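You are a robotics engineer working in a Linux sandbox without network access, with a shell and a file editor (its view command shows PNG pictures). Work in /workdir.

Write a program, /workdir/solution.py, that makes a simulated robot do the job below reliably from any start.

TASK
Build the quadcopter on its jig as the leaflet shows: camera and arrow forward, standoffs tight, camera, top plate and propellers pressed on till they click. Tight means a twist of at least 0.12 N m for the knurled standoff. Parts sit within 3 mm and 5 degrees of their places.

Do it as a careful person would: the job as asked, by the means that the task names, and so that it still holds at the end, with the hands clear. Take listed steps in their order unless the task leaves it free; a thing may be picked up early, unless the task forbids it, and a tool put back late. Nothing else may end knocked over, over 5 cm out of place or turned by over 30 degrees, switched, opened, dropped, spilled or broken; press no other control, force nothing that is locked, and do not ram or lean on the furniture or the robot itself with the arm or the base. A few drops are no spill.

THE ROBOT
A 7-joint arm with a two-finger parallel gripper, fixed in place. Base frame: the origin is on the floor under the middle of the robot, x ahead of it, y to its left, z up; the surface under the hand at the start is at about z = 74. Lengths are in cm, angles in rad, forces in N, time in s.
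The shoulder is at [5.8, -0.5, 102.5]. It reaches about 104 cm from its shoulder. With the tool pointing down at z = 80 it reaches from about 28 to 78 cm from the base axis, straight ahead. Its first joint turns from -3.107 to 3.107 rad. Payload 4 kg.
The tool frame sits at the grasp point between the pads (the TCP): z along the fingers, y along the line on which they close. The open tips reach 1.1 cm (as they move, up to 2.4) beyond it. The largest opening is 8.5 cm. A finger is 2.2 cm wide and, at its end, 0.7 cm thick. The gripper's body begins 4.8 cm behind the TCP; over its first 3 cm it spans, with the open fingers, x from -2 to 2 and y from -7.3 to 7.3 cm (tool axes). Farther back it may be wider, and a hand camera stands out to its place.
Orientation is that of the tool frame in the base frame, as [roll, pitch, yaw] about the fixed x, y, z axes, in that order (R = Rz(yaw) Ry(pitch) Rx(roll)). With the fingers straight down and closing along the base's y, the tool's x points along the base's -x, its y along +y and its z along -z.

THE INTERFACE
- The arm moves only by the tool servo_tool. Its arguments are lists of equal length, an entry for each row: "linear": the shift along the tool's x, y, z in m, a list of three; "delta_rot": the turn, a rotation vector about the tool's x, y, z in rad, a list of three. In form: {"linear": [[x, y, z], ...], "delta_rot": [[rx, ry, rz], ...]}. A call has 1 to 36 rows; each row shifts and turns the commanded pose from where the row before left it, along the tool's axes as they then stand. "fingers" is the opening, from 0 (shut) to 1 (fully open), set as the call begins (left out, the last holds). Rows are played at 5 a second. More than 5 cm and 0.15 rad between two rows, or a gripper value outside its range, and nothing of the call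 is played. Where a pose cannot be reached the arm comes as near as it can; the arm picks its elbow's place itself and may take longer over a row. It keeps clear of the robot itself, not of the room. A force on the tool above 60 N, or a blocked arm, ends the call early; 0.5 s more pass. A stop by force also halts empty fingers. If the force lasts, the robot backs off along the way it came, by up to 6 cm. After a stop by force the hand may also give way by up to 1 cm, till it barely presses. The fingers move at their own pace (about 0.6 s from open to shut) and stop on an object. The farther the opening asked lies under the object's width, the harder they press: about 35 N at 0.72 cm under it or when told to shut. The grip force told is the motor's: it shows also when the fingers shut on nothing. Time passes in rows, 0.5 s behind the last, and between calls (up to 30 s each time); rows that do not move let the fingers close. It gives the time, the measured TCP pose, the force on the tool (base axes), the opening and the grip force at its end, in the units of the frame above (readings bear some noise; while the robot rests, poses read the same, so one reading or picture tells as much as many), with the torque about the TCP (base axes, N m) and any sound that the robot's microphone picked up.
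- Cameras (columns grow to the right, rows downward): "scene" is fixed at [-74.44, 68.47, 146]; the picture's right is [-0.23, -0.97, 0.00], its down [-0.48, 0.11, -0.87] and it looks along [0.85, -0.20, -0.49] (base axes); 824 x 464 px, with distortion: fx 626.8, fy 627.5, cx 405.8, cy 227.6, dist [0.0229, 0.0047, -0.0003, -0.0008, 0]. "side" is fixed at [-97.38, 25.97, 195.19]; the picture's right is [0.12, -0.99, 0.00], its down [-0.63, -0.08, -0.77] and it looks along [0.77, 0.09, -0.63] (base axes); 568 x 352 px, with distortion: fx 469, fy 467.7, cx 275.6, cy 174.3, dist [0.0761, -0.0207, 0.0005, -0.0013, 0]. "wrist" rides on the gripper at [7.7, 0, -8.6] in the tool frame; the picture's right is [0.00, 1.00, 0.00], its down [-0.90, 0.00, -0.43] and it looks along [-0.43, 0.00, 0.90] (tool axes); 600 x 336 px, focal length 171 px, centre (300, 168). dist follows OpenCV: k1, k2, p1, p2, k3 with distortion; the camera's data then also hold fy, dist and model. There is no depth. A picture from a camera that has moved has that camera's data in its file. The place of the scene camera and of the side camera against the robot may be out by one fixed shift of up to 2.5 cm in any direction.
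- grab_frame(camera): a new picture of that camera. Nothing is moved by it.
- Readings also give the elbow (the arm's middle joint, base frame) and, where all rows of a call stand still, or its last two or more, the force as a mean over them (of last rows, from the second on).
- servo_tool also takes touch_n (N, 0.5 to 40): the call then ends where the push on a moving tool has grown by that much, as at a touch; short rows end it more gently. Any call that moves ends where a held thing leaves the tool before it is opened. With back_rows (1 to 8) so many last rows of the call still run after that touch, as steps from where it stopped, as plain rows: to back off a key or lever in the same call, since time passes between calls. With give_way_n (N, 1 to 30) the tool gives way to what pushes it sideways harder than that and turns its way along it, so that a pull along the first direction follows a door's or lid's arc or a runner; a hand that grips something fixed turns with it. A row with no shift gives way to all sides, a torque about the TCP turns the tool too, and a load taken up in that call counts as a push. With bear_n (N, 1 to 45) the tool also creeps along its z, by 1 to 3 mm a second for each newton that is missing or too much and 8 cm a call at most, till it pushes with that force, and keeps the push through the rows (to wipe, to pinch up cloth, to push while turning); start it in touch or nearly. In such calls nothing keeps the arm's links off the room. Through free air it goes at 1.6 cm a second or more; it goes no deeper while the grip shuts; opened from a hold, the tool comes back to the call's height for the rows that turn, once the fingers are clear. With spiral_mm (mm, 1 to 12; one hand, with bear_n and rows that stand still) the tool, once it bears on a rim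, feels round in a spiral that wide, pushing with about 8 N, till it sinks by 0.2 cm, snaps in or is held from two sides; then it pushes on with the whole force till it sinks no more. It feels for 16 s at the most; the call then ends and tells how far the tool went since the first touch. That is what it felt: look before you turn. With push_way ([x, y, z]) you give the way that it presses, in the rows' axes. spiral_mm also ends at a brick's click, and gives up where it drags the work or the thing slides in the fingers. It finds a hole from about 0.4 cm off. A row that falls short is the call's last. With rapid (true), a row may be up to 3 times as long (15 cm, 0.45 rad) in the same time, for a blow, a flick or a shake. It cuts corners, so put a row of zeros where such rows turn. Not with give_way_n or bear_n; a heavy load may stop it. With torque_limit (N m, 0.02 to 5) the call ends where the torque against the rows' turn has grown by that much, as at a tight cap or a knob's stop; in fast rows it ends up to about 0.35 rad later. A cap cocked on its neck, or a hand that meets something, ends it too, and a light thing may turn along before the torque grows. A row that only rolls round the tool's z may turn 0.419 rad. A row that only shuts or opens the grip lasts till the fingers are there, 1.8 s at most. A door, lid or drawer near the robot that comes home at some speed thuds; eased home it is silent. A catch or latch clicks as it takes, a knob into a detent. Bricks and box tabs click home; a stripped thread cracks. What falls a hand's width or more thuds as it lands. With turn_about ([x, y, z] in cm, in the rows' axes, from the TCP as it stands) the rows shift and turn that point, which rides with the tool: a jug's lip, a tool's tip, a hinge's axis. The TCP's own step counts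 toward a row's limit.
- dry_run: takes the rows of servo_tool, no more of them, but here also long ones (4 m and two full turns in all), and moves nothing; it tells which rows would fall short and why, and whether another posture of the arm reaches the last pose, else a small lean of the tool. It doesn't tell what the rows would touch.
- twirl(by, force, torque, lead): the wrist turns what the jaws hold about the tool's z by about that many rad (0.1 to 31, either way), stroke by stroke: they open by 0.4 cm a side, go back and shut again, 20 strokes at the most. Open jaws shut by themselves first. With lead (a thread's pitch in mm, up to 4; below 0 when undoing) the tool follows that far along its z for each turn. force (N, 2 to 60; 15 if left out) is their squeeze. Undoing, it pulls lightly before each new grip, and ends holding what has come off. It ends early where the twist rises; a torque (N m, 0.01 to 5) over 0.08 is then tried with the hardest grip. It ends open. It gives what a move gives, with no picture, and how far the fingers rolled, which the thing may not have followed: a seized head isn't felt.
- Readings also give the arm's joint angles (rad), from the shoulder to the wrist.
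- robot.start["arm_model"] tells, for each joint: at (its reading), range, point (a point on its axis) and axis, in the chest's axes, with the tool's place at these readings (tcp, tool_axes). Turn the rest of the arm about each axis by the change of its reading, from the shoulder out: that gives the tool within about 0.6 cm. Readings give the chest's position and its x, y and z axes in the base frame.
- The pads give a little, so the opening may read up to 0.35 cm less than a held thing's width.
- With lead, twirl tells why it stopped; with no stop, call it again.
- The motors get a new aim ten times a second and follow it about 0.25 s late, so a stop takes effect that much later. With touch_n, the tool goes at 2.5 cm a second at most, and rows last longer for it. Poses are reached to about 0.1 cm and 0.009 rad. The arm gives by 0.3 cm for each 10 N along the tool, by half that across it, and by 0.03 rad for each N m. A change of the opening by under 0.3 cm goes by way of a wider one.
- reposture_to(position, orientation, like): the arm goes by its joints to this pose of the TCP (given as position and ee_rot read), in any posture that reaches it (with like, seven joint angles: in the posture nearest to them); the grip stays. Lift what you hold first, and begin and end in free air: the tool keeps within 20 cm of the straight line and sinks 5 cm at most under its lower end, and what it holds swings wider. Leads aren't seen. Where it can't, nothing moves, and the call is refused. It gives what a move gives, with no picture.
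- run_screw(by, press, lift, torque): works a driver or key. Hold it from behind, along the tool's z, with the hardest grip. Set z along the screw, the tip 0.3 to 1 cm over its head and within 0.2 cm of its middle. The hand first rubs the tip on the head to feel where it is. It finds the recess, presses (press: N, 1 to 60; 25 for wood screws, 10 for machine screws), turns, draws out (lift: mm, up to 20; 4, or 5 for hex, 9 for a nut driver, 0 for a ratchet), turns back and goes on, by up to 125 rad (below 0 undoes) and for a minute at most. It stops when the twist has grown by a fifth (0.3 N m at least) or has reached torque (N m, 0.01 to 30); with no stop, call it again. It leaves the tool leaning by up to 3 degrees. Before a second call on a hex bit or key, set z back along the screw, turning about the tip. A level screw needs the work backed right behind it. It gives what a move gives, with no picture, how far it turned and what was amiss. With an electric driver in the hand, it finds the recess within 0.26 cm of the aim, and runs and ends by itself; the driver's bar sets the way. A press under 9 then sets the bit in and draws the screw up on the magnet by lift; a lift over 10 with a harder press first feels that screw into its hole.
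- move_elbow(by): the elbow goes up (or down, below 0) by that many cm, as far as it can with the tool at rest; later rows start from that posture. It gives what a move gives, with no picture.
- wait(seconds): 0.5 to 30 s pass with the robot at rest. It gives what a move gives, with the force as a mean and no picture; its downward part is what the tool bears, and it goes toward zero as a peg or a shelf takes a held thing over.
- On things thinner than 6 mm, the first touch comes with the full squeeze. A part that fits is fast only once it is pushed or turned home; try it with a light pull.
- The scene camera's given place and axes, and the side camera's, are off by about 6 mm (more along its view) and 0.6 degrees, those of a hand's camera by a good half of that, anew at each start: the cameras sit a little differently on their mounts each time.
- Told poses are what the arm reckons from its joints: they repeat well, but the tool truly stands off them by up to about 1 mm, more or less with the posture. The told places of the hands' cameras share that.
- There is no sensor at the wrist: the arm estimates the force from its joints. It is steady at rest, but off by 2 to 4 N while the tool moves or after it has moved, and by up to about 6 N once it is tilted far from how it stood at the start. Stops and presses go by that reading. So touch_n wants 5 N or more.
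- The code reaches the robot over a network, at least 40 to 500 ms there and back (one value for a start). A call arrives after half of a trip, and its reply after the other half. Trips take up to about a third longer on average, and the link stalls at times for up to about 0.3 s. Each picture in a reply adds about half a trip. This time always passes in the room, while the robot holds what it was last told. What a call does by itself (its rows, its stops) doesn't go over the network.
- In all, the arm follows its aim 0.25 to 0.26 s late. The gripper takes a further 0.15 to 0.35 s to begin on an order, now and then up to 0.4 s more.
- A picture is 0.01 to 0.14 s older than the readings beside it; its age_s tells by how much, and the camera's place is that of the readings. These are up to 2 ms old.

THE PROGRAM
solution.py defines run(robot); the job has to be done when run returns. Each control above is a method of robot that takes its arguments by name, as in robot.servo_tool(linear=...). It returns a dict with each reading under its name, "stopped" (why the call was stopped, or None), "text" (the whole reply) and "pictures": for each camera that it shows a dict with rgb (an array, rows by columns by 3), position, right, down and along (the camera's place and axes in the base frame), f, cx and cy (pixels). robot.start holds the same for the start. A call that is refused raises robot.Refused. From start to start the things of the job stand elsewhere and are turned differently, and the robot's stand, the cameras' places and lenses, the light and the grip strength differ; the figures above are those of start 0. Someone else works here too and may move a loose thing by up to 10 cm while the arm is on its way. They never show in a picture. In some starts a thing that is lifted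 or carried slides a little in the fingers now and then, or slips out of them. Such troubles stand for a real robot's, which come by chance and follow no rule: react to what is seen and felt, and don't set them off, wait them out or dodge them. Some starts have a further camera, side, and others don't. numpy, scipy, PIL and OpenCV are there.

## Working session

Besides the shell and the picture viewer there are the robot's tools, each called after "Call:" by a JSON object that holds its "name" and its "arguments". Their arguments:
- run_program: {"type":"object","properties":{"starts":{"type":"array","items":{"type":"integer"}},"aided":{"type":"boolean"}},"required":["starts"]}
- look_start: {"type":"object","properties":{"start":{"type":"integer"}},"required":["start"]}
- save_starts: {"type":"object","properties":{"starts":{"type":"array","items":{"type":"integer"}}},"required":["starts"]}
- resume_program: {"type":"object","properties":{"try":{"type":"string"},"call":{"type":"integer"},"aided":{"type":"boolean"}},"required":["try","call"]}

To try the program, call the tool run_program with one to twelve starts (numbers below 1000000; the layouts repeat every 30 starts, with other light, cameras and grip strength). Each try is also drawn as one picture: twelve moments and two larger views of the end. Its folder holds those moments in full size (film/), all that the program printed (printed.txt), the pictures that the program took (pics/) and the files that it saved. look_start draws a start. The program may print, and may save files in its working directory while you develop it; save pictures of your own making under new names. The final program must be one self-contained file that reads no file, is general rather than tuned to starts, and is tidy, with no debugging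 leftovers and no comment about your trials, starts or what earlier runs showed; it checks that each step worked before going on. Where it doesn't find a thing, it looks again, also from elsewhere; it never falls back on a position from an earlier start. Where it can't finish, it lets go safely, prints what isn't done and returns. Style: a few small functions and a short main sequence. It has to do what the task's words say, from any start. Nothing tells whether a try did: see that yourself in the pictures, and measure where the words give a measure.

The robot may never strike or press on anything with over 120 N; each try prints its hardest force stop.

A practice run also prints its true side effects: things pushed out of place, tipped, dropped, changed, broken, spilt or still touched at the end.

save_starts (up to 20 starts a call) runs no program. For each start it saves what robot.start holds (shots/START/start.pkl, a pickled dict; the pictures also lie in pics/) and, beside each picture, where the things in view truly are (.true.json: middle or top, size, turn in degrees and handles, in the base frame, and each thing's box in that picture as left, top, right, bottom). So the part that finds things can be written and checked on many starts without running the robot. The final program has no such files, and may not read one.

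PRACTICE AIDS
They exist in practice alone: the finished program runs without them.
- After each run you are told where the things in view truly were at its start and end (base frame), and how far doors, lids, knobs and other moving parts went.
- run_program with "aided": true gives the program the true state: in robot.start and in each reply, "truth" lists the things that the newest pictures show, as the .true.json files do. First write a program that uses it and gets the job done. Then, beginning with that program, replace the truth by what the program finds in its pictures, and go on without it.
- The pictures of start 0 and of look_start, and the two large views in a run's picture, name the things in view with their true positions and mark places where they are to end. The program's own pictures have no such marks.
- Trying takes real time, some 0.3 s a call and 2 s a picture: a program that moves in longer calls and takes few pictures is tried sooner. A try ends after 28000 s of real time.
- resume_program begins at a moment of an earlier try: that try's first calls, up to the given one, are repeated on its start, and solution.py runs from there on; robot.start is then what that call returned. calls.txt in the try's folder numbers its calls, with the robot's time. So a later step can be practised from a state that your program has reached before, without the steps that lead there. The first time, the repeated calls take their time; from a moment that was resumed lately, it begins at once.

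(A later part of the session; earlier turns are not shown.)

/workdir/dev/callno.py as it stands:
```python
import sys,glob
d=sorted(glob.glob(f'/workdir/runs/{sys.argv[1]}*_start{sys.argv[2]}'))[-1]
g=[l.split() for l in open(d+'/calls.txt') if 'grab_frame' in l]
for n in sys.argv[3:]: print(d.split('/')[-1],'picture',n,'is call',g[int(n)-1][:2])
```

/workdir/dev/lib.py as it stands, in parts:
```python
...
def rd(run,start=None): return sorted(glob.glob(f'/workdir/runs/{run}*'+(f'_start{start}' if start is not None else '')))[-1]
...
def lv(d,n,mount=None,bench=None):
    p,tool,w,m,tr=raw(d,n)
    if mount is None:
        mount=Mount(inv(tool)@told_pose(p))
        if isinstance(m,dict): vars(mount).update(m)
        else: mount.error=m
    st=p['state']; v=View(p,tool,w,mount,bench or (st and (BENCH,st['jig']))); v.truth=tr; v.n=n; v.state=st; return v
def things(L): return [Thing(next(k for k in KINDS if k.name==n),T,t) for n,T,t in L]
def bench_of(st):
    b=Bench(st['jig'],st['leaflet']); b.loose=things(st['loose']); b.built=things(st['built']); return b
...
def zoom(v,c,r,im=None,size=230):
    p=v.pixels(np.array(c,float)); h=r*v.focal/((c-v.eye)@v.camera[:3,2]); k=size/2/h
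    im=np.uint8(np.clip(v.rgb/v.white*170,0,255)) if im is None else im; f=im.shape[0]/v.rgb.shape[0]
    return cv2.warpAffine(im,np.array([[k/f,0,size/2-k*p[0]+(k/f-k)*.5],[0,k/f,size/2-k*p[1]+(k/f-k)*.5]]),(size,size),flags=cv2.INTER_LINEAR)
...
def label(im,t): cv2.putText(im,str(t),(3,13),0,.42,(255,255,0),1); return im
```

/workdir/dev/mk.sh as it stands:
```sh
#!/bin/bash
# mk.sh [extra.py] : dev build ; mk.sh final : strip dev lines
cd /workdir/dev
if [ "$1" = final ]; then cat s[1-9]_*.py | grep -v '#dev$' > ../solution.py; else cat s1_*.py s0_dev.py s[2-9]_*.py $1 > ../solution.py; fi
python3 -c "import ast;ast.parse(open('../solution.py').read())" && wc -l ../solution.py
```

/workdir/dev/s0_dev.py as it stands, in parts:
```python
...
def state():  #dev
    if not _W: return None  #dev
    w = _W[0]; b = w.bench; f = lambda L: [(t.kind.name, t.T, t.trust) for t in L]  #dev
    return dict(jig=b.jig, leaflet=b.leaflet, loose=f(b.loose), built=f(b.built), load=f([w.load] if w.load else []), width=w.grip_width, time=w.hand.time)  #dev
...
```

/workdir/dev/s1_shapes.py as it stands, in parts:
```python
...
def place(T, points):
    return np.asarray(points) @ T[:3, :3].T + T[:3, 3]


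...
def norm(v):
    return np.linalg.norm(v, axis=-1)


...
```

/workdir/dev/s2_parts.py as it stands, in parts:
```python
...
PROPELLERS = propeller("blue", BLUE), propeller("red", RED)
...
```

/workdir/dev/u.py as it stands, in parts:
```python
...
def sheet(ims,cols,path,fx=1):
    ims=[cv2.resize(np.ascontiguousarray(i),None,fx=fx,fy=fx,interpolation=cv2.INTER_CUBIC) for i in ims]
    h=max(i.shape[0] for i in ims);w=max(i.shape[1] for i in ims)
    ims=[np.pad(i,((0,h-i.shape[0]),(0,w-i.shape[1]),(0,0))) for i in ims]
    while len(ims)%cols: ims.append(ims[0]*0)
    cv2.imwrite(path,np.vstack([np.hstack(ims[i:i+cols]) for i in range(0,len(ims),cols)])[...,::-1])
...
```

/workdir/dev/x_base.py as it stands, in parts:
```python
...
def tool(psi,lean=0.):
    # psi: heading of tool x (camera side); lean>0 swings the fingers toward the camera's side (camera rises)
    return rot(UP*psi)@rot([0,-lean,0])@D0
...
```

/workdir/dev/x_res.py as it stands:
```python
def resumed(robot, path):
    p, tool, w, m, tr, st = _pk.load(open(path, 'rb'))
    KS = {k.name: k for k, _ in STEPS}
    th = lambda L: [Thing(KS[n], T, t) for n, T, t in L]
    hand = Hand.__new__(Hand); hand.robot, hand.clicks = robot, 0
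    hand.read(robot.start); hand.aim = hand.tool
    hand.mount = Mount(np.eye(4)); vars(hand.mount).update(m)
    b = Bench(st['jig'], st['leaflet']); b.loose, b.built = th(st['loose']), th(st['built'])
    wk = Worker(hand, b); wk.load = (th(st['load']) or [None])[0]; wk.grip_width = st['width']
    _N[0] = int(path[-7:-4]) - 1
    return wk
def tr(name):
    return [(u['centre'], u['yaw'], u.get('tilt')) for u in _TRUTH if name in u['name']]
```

```bash
cd /workdir/dev
cat th.py ev.py ed.py
```

```text
# in-hand benchmark
from ev import *
import multiprocessing as mp, collections
class H: pass
def job(e):
    d,s,n,kn,l=e; cv2.setNumThreads(1); v=lv(d,n); st=v.state
    if not st['load']: return None
    h=H(); h.width=raw(d,n)[2]; h.tool=v.tool; w=Worker(h,bench_of(st)); w.load=things(st['load'])[0]; w.grip_width=st['width']; w.look=lambda:v; k=w.load.kind
    T0=w.load.T; out=[]
    import lib; lib.note=lambda *a: out.append(' '.join(map(str,a)))
    try: w.refit_load()
    except Trouble as t: out.append(str(t))
    T=v.tool@w.load.T; u=true_of(v.truth,k,T); sup=support([Edges(k.shape,T,v,w.bench.bodies(),2)],T)
    e=None
    if u:
        dd,dt,dy=err(u,k,T); dd=dd-T[:3,2]*(.17 if k is TOP else .06 if k is CAMERA else -.05 if k in PROPELLERS else 0); e=np.r_[v.tool[:3,:3].T@dd*10,dt]
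    return s,n,k.name,sup,e,out
if __name__=='__main__':
    ev=[(d,s,n,k.name,l) for run in sys.argv[1:] for d,s,n,k,l in events(run,'held') if not(run=='014' and (s==0 and n>70 or s==8 and n>58))]
    with mp.Pool(2) as p: R=[r for r in p.map(job,ev,4) if r]
    G=collections.defaultdict(list)
    for s,n,k,sup,e,out in R:
        bad=e is not None and (norm(e[:3])>3 or abs(e[3])>6)
        if bad or sup<.5: print(s,n,k,'sup %.2f'%sup,None if e is None else e.round(0),'|'.join(o.strip() for o in out)[:90])
        if e is not None and not bad: G[k.split()[-1] if k[:3] in 'blu red' else k].append(np.r_[e,sup])
    for k,v in G.items(): v=np.array(v); print(k,len(v),'mean',v.mean(0).round(2),'sd',v.std(0).round(2),'minsup',np.sort(v[:,4])[:3].round(2))
from lib import *
import re
KN={k.name:k for k in KINDS}
def events(run,what):
    """(dir,start,n,kind,line)"""
    out=[]
    for f in sorted(glob.glob(f'/workdir/runs/{run}*/log.txt')):
        d=os.path.dirname(f); s=int(d.split('start')[1]); k=None
        for l in open(f):
            m=re.search(r' fit (.*?) \(',l)
            if m: k=KN[m.group(1)]
            m=re.match(r'\[(\d+)\] +'+what+' ',l)
            if m: out.append((d,s,int(m.group(1)),k,l.strip()))
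    return out
def true_of(tr,kind,T):
    c=[u for u in tr or [] if NAMES.get(u['name']) is kind]; m=place(T,kind.shape.middle)
    u=min(c,key=lambda u:norm(np.array(u['centre'])-m),default=None)
    return u if u and norm(np.array(u['centre'])-m)<3.5 else None
def err(u,kind,T):
    """centre error cm, tilt error deg, yaw error deg"""
    d=np.array(u['centre'])-place(T,kind.shape.middle); y=np.degrees(np.arctan2(T[1,0],T[0,0]))-u['yaw']; per=360/len(kind.turns)
    return d,np.degrees(tilt_of(T))-u.get('tilt',0),(y+per/2)%per-per/2
def sub(f,a,b,c=1):
    s=open(f).read(); assert s.count(a)>=1,(f,a); assert c==0 or s.count(a)==1,('many',f,a); open(f,'w').write(s.replace(a,b))
def cut(f,a,b,new):
    """replace from the start of a up to (not including) b"""
    s=open(f).read(); i=s.index(a); j=s.index(b,i+1) if b else len(s); open(f,'w').write(s[:i]+new+s[j:])
```

```bash
cd /workdir/dev && grep -n "==\|!!\|aside\|plan\|not found\|look round\|thud\|first" ../runs/017_start10/log.txt | sed -n '/red propeller/,$p' | cut -c1-150 | sed -n 1,110p
```

```text
218:[163] == red propeller t 1723 cpu 58
221:[169]  plan aside at -0.0 -1.8 2.3 w 1.8 lean 80 cost 2.13
228:[171] !! the part slipped out stopped in row 11: the held thing left the tool
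230:[174] look round [ 11. -37.   1.] [('red pr', 0.56)]
232:[177]  plan direct at 0.0 0.0 2.5 w 1.8 lean 0 cost 0.00
237:[179] !! the part slipped out stopped in row 15: the held thing left the tool
238:[182] look round [-3. -5.  1.] [('red pr', 0.39)]
240:[185]  plan aside at 0.0 0.0 -1.9 w 1.8 lean 180 cost 6.20
246:[188]  aside (12.4 -50.5 1.40 y48 t119) [0.1 0.1 3.0 -0.1 -0.0 0.0] [-2. -1.  2.]
248:[191]  plan aside at 0.0 -0.0 -1.9 w 1.8 lean 180 cost 6.20
254:[194]  aside (11.5 -51.5 1.40 y-134 t119) [0.3 0.3 3.1 0.0 -0.1 0.0] [ 2. -0.  5.]
257:[200]  plan aside at 0.0 -0.0 -1.9 w 1.8 lean 180 cost 6.20
263:[203]  aside (11.6 -51.4 1.40 y-122 t119) [-0.3 0.6 3.2 0.4 -0.4 0.0] [-1.  0.  5.]
265:[206]  plan aside at 0.0 -0.0 -1.9 w 1.8 lean 180 cost 6.20
271:[209]  aside (13.6 -51.4 1.40 y-123 t119) [-0.4 0.4 2.8 -0.1 -0.2 0.2] [ 1. -0.  2.]
273:[212]  plan aside at 0.1 0.0 -2.0 w 1.8 lean 170 cost 7.50
279:[215]  aside (12.6 -50.5 1.36 y54 t116) [-0.1 0.7 3.3 0.1 -0.2 0.1] [ 1. -1.  3.]
281:[218]  plan aside at 0.1 0.0 -2.0 w 1.8 lean 170 cost 7.49
287:[221]  aside (11.4 -51.6 1.38 y39 t118) [-0.2 0.5 2.8 0.6 -0.1 0.0] [1. 1. 2.]
290:[227]  plan aside at 0.1 0.0 -2.0 w 1.8 lean 170 cost 7.50
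297:[230]  aside (10.6 -52.3 1.39 y28 t118) [0.0 -0.0 2.4 -0.1 0.3 0.2] [-3. -5.  5.]
300:[233]  plan aside at 0.1 0.0 -2.0 w 1.8 lean 170 cost 7.53
308:[236]  aside (12.5 -51.6 1.37 y41 t117) [-0.5 0.4 1.9 0.1 0.1 0.3] [0. 1. 4.]
310:[239]  plan aside at 0.1 0.0 -2.0 w 1.8 lean 170 cost 7.50
316:[242]  aside (13.3 -50.7 1.38 y63 t118) [0.3 0.3 2.6 -0.4 0.2 0.0] [-1. -2.  4.]
318:[245]  plan aside at -0.1 -0.0 -2.0 w 1.8 lean 170 cost 7.53
322:[246] !! the grip has the wrong width 
323:[249] look round [ 12. -50.   1.] [('red pr', 0.22)]
326:[255]  plan aside at -0.0 -1.8 2.3 w 1.8 lean 80 cost 1.79
333:[258]  aside (12.9 -52.7 0.27 y-162 t18) [0.0 -0.3 -0.6 -0.1 -0.1 -0.0] [-2. -0.  2.]
336:[261]  plan direct at -0.0 -0.0 2.5 w 1.8 lean 0 cost 0.00
348:[265] == blue propeller t 2420 cpu 87
351:[271]  plan direct at 0.0 0.0 2.5 w 1.8 lean 0 cost 0.00
360:[275] == red propeller t 2470 cpu 89
362:[281] look round [14. 41.  2.] []
363:[284] look round [10. 24.  3.] []
364:[287] look round [-6. 46.  1.] []
369:[305]  plan aside at -0.0 -1.8 2.3 w 1.8 lean 80 cost 1.80
376:[308]  aside (17.3 -51.0 0.27 y86 t18) [-0.7 0.3 -0.1 0.4 0.1 0.1] [0. 0. 2.]
378:[311]  plan direct at -0.0 -0.0 2.5 w 1.8 lean 0 cost 0.00
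```

```bash
cd /workdir/dev && sed -n '218,256p;318,335p;358,392p' ../runs/017_start10/log.txt | cut -c1-170; cat > t.py <<'E'
from lib import *
d=rd('017',10); L=[]
for n in (183,184,185,186,187,188,189,191,192,245,246,253,255,256,257,258):
    v=lv(d,n); b=bench_of(v.state); ld=things(v.state['load'])
    if ld: c=place(v.tool@ld[0].T,ld[0].shape.middle)
    else: c=min((t for t in b.loose if t.kind is PROPELLERS[1]),key=lambda t:norm(t.middle-v.tool[:3,3])).middle
    L.append(label(np.ascontiguousarray(zoom(v,c,7,size=400)),n))
sheet(L,4,'/tmp/a.png',1)
E
OMP_NUM_THREADS=1 python3 t.py
```

```text
[163] == red propeller t 1723 cpu 58
[166]  seat [0.2 -2.6 -0.2 -0.0 0.0 -1.3] sup 0.82
[169]  fit red propeller (14.5 -30.4 0.91 y-90 t90) sup 0.64 
[169]  plan aside at -0.0 -1.8 2.3 w 1.8 lean 80 cost 2.13
[170]  joints [ 0.98  0.73 -0.72  2.02  1.05  0.68  1.49]
[170]  hover col 0.61 sup 0.41 n 211
[170]  fit red propeller (14.5 -30.4 0.97 y-90 t93) sup 0.71 
[170]  shut 1.79 of 1.80 [-1.  1.  0.]
[171]  joints [ 1.01  0.67 -0.72  2.02  1.03  0.73  1.5 ]
[171]  held [0.2 0.9 0.3 -1.6 2.3 0.5] sup 0.93 w 1.79 
[171] !! the part slipped out stopped in row 11: the held thing left the tool
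[171]  straight [ 1.08  0.4  -0.17  1.58  0.07  1.17 -0.06]
[174] look round [ 11. -37.   1.] [('red pr', 0.56)]
[177]  fit red propeller (15.9 -48.0 0.03 y-123 t0) sup 0.91 T(-1 -1 -1 t0)
[177]  plan direct at 0.0 0.0 2.5 w 1.8 lean 0 cost 0.00
[178]  hover col 0.88 sup 0.92 n 226
[178]  fit red propeller (15.9 -48.0 0.03 y-123 t0) sup 0.92 T(-0 -1 -1 t0)
[178]  shut 1.79 of 1.80 [-0.  1.  2.]
[179]  held [0.2 -0.7 0.3 -0.2 0.1 0.0] sup 0.90 w 1.79 T(-0 -0 1 t1)
[179] !! the part slipped out stopped in row 15: the held thing left the tool
[182] look round [-3. -5.  1.] [('red pr', 0.39)]
[185]  fit red propeller (3.1 -17.7 1.75 y-7 t180) sup 0.84 T(0 1 0 t180)
[185]  plan aside at 0.0 0.0 -1.9 w 1.8 lean 180 cost 6.20
[186]  hover col 0.47 sup 0.75 n 225
[186]  fit red propeller (3.1 -17.7 1.75 y-7 t180) sup 0.82 T(0 1 0 t180)
[186]  shut 1.79 of 1.80 [-1. -0. -0.]
[187]  held [0.2 0.5 0.2 -0.1 -0.2 0.1] sup 0.85 w 1.79 T(-0 0 1 t179)
[188]  held [-0.2 -0.1 0.3 -0.4 -0.2 0.1] sup 0.86 w 1.79 T(0 -1 0 t120)
[188]  aside (12.4 -50.5 1.40 y48 t119) [0.1 0.1 3.0 -0.1 -0.0 0.0] [-2. -1.  2.]
[191]  fit red propeller (13.5 -51.5 1.76 y-130 t180) sup 0.89 T(-1 -0 0 t180)
[191]  plan aside at 0.0 -0.0 -1.9 w 1.8 lean 180 cost 6.20
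[192]  hover col 0.85 sup 0.87 n 225
[192]  fit red propeller (13.5 -51.5 1.76 y-130 t180) sup 0.89 T(-1 -0 0 t180)
[192]  shut 1.79 of 1.80 [-0.  1.  2.]
[193]  held [-0.1 -0.2 0.9 -0.2 0.1 -0.1] sup 0.87 w 1.79 T(-1 -0 1 t180)
[194]  held [0.2 0.1 -0.2 -0.6 -0.0 -0.1] sup 0.79 w 1.79 T(-1 -0 -1 t119)
[194]  aside (11.5 -51.5 1.40 y-134 t119) [0.3 0.3 3.1 0.0 -0.1 0.0] [ 2. -0.  5.]
[197]  seat [-0.4 -0.4 0.1 -0.0 0.0 -0.0] sup 0.81
[200]  fit red propeller (10.5 -50.4 1.75 y-134 t180) sup 0.85 T(-1 -0 0 t180)
[245]  plan aside at -0.1 -0.0 -2.0 w 1.8 lean 170 cost 7.53
[246]  hover col 0.75 sup 0.82 n 217
[246]  fit red propeller (13.4 -50.8 1.52 y-118 t131) sup 0.86 T(-0 -0 -0 t135)
[246]  shut 0.00 of 1.80 [-1. -1.  0.]
[246] !! the grip has the wrong width 
[249] look round [ 12. -50.   1.] [('red pr', 0.22)]
[252]  seat [0.3 -0.0 -0.5 0.0 0.0 0.0] sup 0.82
[255]  fit red propeller (16.8 -52.9 0.91 y55 t89) sup 0.67 T(-1 -0 -0 t90)
[255]  plan aside at -0.0 -1.8 2.3 w 1.8 lean 80 cost 1.79
[256]  hover col 0.60 sup 0.53 n 214
[256]  fit red propeller (16.9 -52.9 0.94 y55 t92) sup 0.66 T(-1 -0 0 t90)
[256]  shut 1.79 of 1.80 [-1. -0.  0.]
[257]  held [-1.2 -0.1 0.7 1.5 1.4 -0.4] sup 0.86 w 1.79 T(0 -0 1 t90)
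[258]  joints [ 0.64  1.36 -1.06  1.57 -0.08  0.48  1.67]
[258]  held [0.1 -0.0 -0.2 0.1 0.5 0.1] sup 0.92 w 1.79 T(1 -1 1 t18)
[258]  aside (12.9 -52.7 0.27 y-162 t18) [0.0 -0.3 -0.6 -0.1 -0.1 -0.0] [-2. -0.  2.]
[258]  straight [ 0.78  0.4  -0.16  1.57  0.07  1.17 -0.06]
[261]  fit red propeller (12.9 -52.6 0.03 y17 t0) sup 0.95 T(-1 -0 -1 t0)
[274]  down [-0.3 0.8 -0.1 -0.1 0.1 0.2] [-1.  1.  4.] heard: snap
[275]  end [-1.5 -0.2 0.5 0.2 -0.9 0.5] sup 0.70 rival 0.69 col 0.84 
[275] == red propeller t 2470 cpu 89
[278]  seat [-0.1 -1.8 -0.1 -0.0 -0.0 0.9] sup 0.84
[281] look round [14. 41.  2.] []
[284] look round [10. 24.  3.] []
[287] look round [-6. 46.  1.] []
[288]  joints [ 1.34  0.71 -0.81  1.36  0.52  1.28  1.17]
[289]  joints [ 1.09  0.7  -0.75  1.36  0.48  1.26  1.2 ]
[302] leaflet (-16.7 -2.9 0.00 y9 t0) missing [] weak [('red propeller', np.float64(0.21))]
[305]  fit red propeller (15.1 -35.5 0.91 y-111 t89) sup 0.70 
[305]  plan aside at -0.0 -1.8 2.3 w 1.8 lean 80 cost 1.80
[306]  hover col 0.79 sup 0.84 n 213
[306]  fit red propeller (15.1 -35.5 0.94 y-110 t91) sup 0.67 
[306]  shut 1.79 of 1.80 [-1.  0.  1.]
[307]  held [-0.1 0.1 0.5 -0.0 1.5 0.9] sup 0.90 w 1.79 
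[308]  joints [ 2.21  0.98  0.02  1.73  1.4   1.06 -2.63]
[308]  held [-0.1 0.0 0.1 -0.1 0.2 -0.0] sup 0.92 w 1.79 
[308]  aside (17.3 -51.0 0.27 y86 t18) [-0.7 0.3 -0.1 0.4 0.1 0.1] [0. 0. 2.]
[311]  fit red propeller (17.3 -51.0 0.03 y86 t0) sup 0.92 
[311]  plan direct at -0.0 -0.0 2.5 w 1.8 lean 0 cost 0.00
[312]  joints [ 1.23  1.14 -1.04  1.32  0.98  1.22 -0.03]
[312]  hover col 0.84 sup 0.72 n 216
[312]  fit red propeller (17.2 -51.0 0.03 y86 t0) sup 0.91 
[312]  shut 1.79 of 1.80 [0. 0. 1.]
[313]  joints [ 1.23  1.11 -1.05  1.29  0.96  1.26 -0.01]
[313]  held [-0.0 0.1 0.7 -0.4 -0.1 0.1] sup 0.93 w 1.79 
[314]  held [0.9 0.0 -0.8 -0.3 -0.3 -0.0] sup 0.68 w 1.79 
[314]   ~ heard: snap t 2652.3
[314]  down [0.3 -0.1 -1.0 -0.4 0.2 -0.1] [ 0. -2.  3.] heard: snap
[314]  centre [-0.2  2.  -0. ] [-1. -3.  1.] 
[315]  joints [ 0.39  0.63 -0.72  1.84  0.53  0.86 -1.37]
[315]  end [2.1 0.3 2.7 -3.5 -0.5 -0.7] sup 0.74 rival 0.71 col 0.79 
[315]  straight [ 0.77  0.4  -0.15  1.58  0.06  1.17 -0.06]
[318]  end [-0.3 0.7 -1.3 -0.5 0.2 -0.5] sup 0.81 rival 0.72 col 0.81 
```

View /tmp/a.png

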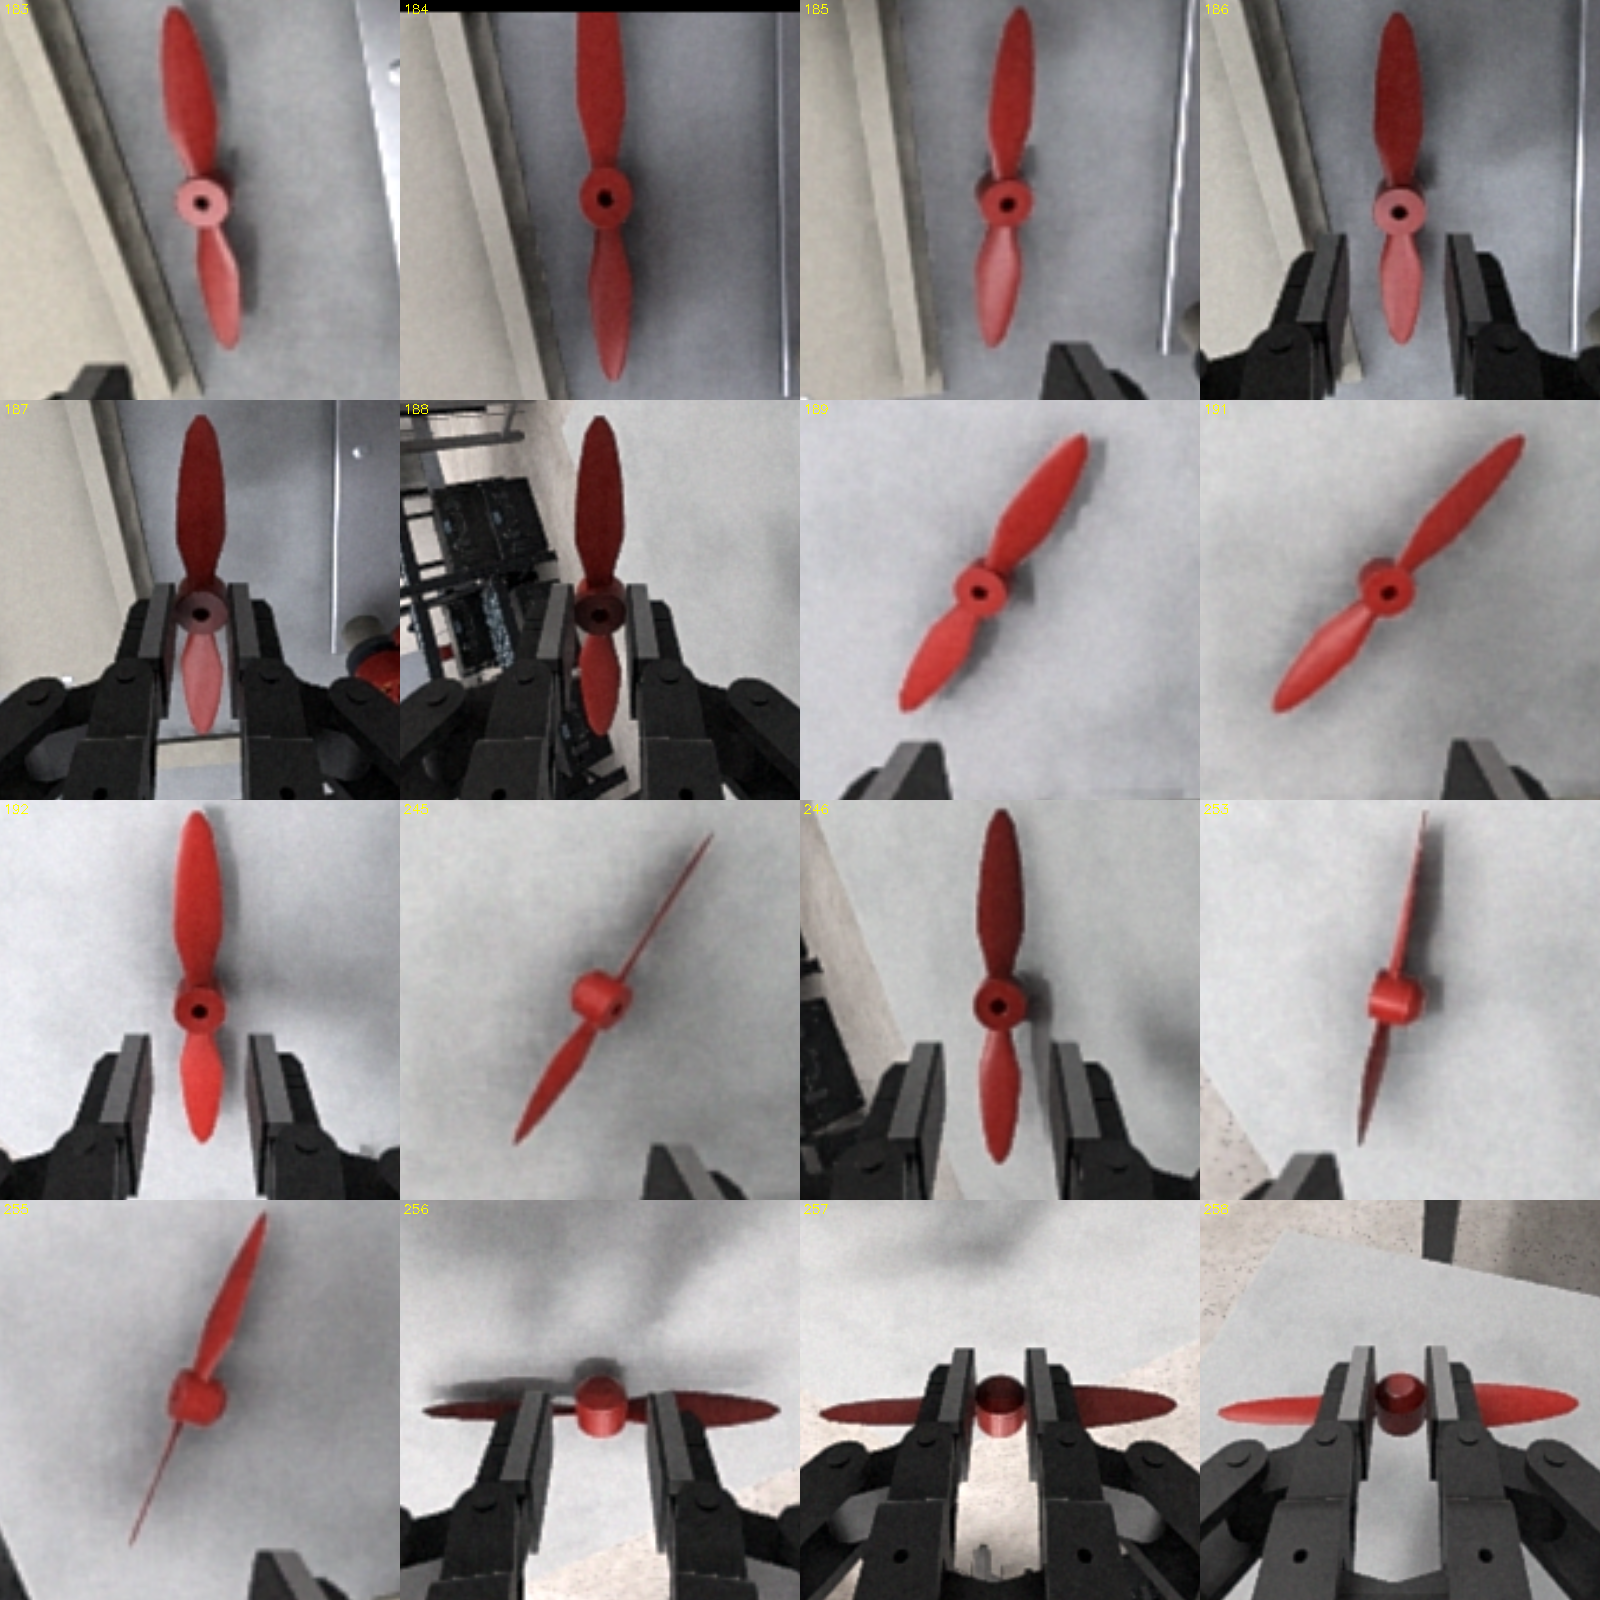

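```bash
cd /workdir/dev && cat s6_search.py
```

```text
# ---------------------------------------------------------------- finding the parts

CHANCE = np.random.default_rng(0)
RACKS, LEAFLET, LEAFLET_ROOM = Shape(rack_pieces(), 0.4), Shape(leaflet_pieces(), 0.7), Shape(leaflet_room(), 1.5)
SHEET, CRADLE = Shape(sheet_pieces(30), 1.0), Shape(cradle_pieces())
CLUTTER, BENCH_TOP = Shape(clutter_pieces(), 1.5), Shape([box((-32, 26), (-65, 65), (-1, 4), GREY)], 20)
SIGHTS = unit(np.random.default_rng(1).normal(size=(200, 3)))


class Thing:
    """A part, where it is believed to be. trust is the share of it that the pictures bear out."""

    def __init__(self, kind, T, trust=1.0):
        self.kind, self.shape, self.T, self.trust, self.views = kind, kind.shape, T, trust, []

    @property
    def middle(self):
        return place(self.T, self.shape.middle)

    @property
    def cloud(self):
        return place(self.T, self.shape.cloud)

    def distance(self, points):
        return self.shape.depth(place(inv(self.T), np.atleast_2d(points)))


def bodies(things):
    return [(thing.shape, thing.T) for thing in things]


@lru_cache(None)
def patches(shape, count):
    """Some points of the skin, their normals, their paints and the area that each stands for from each of the SIGHTS."""
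    painted = np.flatnonzero(shape.skin_paint != MIXED)
    index = painted[np.linspace(0, len(painted) - 1, count).astype(int)]
    points, paints = shape.skin[index], shape.skin_paint[index]
    eyes = shape.middle - 1000 * SIGHTS
    seen = [shape.cast(eye, unit(points - eye))[0] > norm(points - eye) - 0.3 for eye in eyes]
    worth = np.select([paints == DARK, paints == WHITE, paints == GOLD], [0.6, 0.6, 2.5], 1)
    area = np.float32(seen * worth * shape.pitch ** 2 * len(painted) / len(index))
    return np.float32(np.c_[points, np.ones(len(index))].T), np.float32(shape.facing[index].T), paints, area


def evidence(shape, poses, views, count=200):
    """For each pose, the area whose colours bear the shape out, and the share of the visible area that this is."""
    points, facing, paints, areas = patches(shape, count)
    total, most = 0, 0
    for view in views:
        local = np.float32(inv(view.camera) @ poses)[:, :3]
        x, y, z = (local @ points).transpose(1, 0, 2)
        scale = np.float32(view.focal) / np.maximum(z, 1)
        column, row = (np.int32(a * scale + np.float32(c + 0.5)) for a, c in zip((x, y), view.centre))
        inside = (column > 0) & (column < view.size[0]) & (row > 0) & (row < view.size[1])
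        codes = view.codes.ravel()[(row * view.size[0] + column) * inside] * inside
        sight = np.float32(np.einsum("nij,ni->nj", local[:, :, :3], unit(local @ np.r_[shape.middle, 1])))
        area = np.maximum(-sight @ facing, 0) * areas[(sight @ SIGHTS.T).argmax(1)] / len(views)
        total, most = total + (area * GAIN[paints, codes]).sum(1), most + (area * (codes > 0)).sum(1)
    return total, total / (most + 0.2)


def jittered(poses, pivot, spread):
    """Random neighbours of the poses. spread is along and about the base's axes."""
    steps = CHANCE.normal(size=(len(poses), 6)) * spread * CHANCE.uniform(0.2, 1, (len(poses), 1))
    result = poses.copy()
    result[:, :3, :3] = Rotation.from_rotvec(steps[:, 3:]).as_matrix() @ poses[:, :3, :3]
    result[:, :3, 3] += steps[:, :3] + (poses - result)[:, :3, :3] @ pivot
    return result


def breed(poses, merit, pivot, spread, rounds=8):
    """The best pose that a few rounds of choosing and jittering give."""
    for k in range(rounds):
        best = poses[np.argsort(-merit(poses))[:max(40 - 6 * k, 8)]]
        poses = np.vstack([best, jittered(np.resize(best, (160, 4, 4)), pivot, np.array(spread) * 0.8 ** k)])
    return poses[merit(poses).argmax()]


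def turned_at_random(count, yaw, tilt=0.0):
    turns = Rotation.from_rotvec(CHANCE.normal(size=(count, 3)) * [tilt, tilt, 0])
    poses = np.tile(np.eye(4), (count, 1, 1))
    poses[:, :3, :3] = (turns * Rotation.from_rotvec(CHANCE.uniform(-yaw, yaw, (count, 1)) * Z)).as_matrix()
    return poses


def find_leaflet(jig, views):
    poses = turned_at_random(1500, 0.6)
    poses[:, :2, 3] = CHANCE.uniform((-30, -25), (-12, 25), (len(poses), 2))
    T = breed(jig @ poses, lambda poses: evidence(LEAFLET, poses, views, 600)[1], np.zeros(3), (2, 3, 0, 0, 0, .1), 14)
    return fit(SHEET, T, views, (), (12, 8, 4), (1, 2, .001, .0001, .0001, .1))[0]


def sharpness(view, points):
    """How much a view's word counts at these points."""
    ray = points - view.eye
    return (view.lookup(view.codes, points) > 0) * (20 * ray[..., 2] / (ray ** 2).sum(-1)) ** 4


def votes(views, points):
    """For each vivid paint, the share of the views that show it at these points."""
    total, weight = 0, 0.002
    for view in views:
        counts = sharpness(view, points)
        total, weight = total + counts * LIKE[:len(VIVID), view.lookup(view.codes, points)], weight + counts
    return total / weight


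def seeds(shares, grid):
    """The points of the grid at which the views agree best on a paint."""
    shares = cv2.GaussianBlur(np.float32(shares), (0, 0), 0.7).reshape(grid.shape[:3])
    best = shares.max(2) + CHANCE.uniform(0, 0.01, shares.shape[:2])
    return [grid[row, column, shares[row, column].argmax()] for row, column in peaks(best, 7, 60) if best[row, column] > 0.3]


class Sighting(Thing):
    """A guess at a part, and what it is worth in the views."""

    def __init__(self, kind, T, views, floor, odds):
        super().__init__(kind, T.copy())
        self.rest, self.odds = kind.rest_of(T), odds
        self.views, self.floor, self.support = views, floor, None
        self.weigh()

    def search(self, seed):
        """Go to where the colours round the seed are explained best."""
        poses = turned_at_random(600, np.pi, 0.1) @ self.rest
        points = CHANCE.choice(self.shape.skin[self.shape.skin_paint == self.kind.paint], len(poses))
        poses[:, :3, 3] = seed - np.einsum("nij,nj->ni", poses[:, :3, :3], points)
        self.T = breed(poses, self.merit, self.shape.middle, (.7, .7, .4, .15, .15, .25), 6)
        if self.kind.squarish:
            poses = np.array([self.polished(self.T @ yawed(quarter)) for quarter in QUARTERS])
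            self.T = poses[self.merit(poses).argmax()]
        self.weigh()
        return self

    def polished(self, T):
        spread = .4, .4, .4, .12, .12, .15
        return breed(np.vstack([T[None], jittered(np.tile(T, (80, 1, 1)), self.shape.middle, spread)]), self.merit,
                     self.shape.middle, spread, 3)

    def merit(self, poses):
        """Resting poses that explain much count most. Poses that reach into the bench are lifted out of it."""
        lift = (poses[:, 2, :3] @ self.shape.corners.T).min(1) + poses[:, 2, 3] - self.floor
        poses[:, 2, 3] -= np.minimum(lift, 0)
        area, share = evidence(self.shape, poses, self.views)
        tilt = np.arccos(np.clip(poses[:, 2, :3] @ self.rest[2, :3], -1, 1))
        return area * abs(share) * (1 - 0.3 * np.minimum(tilt, 1) - 0.03 * np.clip(lift, 0, 3) - 0.2 * (self.rest[2, 2] < 1))

    def weigh(self):
        self.worth = self.odds * self.merit(self.T[None])[0] * (0.4 + (0.7 if self.support is None else self.support))
        if self.kind is CLAMP:  # Only its cradle tells it from the bottom plate.
            self.worth *= 0.55 + 0.6 * ramp(evidence(CRADLE, self.T[None], self.views)[1][0], 0, 0.5)
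        self.area, self.trust = (float(a[0]) for a in evidence(self.shape, self.T[None], self.views))

    def sharpen(self, others):
        """Fit the edges."""
        self.T, self.support = fit(self.shape, self.polished(self.T), self.views, others, (4, 3, 2), (.5, .5, .5, .2, .2, .2))
        self.weigh()


def best_views(views, point):
    return sorted(views, key=lambda view: -sharpness(view, point))[:4]


def detect(wanted, views, jig, low, high, others=(), expected=(), unlikely=(), cell=0.5):
    """The parts between two corners of the jig's frame, no more of a kind than are wanted.
    What one part explains is not counted for the next."""
    def guess(kind, T, point):
        return Sighting(kind, T, best_views(views, point), jig[2, 3], 0.7 if kind in unlikely else 1)

    grid = place(jig, np.stack(np.meshgrid(np.arange(low[0], high[0], cell), np.arange(low[1], high[1], cell),
                                           np.arange(0.5, high[2], 1.1)), -1))
    found, wanted = [], Counter(wanted)
    for paint, shares in zip(VIVID, votes(views, grid)):
        rivals = [guess(thing.kind, thing.T, thing.middle) for thing in expected if thing.kind.paint == paint]
        for seed in seeds(shares, grid):
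            if any(thing.distance(seed) < 0.3 for thing in found) or votes(best_views(views, seed), seed)[paint] < 0.25:
                continue
            for kind in (kind for kind in +wanted if kind.paint == paint):
                for rest in kind.rests:
                    if not any(r.kind is kind and r.trust > 0.8 and r.distance(seed) < 0.7 for r in rivals):
                        rivals.append(guess(kind, rest, seed).search(seed))
        while rivals := [r for r in rivals if wanted[r.kind] and r.trust > 0.25 and r.area > 0.15 * r.kind.area]:
            best = max(rivals, key=lambda r: r.worth)
            if best.support is None:
                best.sharpen([*others, *bodies(found)])
                note('  ?', best.kind.name, fp(inv(jig) @ best.T), 'area %.1f of %.1f trust %.2f sup %.2f' % (best.area, best.kind.area, best.trust, best.support)) if VERBOSE else 0  #dev
                continue
            rivals.remove(best)
            if best.support > 0.15:
                found.append(Thing(best.kind, best.T, best.trust * best.support))
                wanted[best.kind] -= 1
                for view in views:
                    view.disregard(bodies([best]))
                for rival in rivals:
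                    rival.weigh()
    return found


def identify(thing, views, others, floor, bonus=0.0):
    """Fit the part's pose and those that look like it. Gives the best of them and its support."""
    def rated(start, head_start=0.0):
        T, share = fit(thing.shape, start, views, others, (5, 3, 2, 2), (.5, .5, .5, .2, .2, .2))
        cloud = place(T, thing.shape.cloud)
        height = cloud[:, 2].min() - floor
        air = min(height, *(shape.depth(place(inv(P), cloud)).min() for shape, P in others if overlap(shape, P, cloud)), 9)
        return share + head_start - 0.3 * ramp(air, 0.2, 0.5) - 0.3 * ramp(-height, 0.2, 0.5), T, share

    return max([rated(thing.T, bonus), *(rated(thing.T @ guise) for guise in thing.kind.guises)], key=lambda r: r[0])[1:]


def overlap(shape, T, cloud):
    return norm(cloud - place(T, shape.middle)).min() < shape.radius + 1
```

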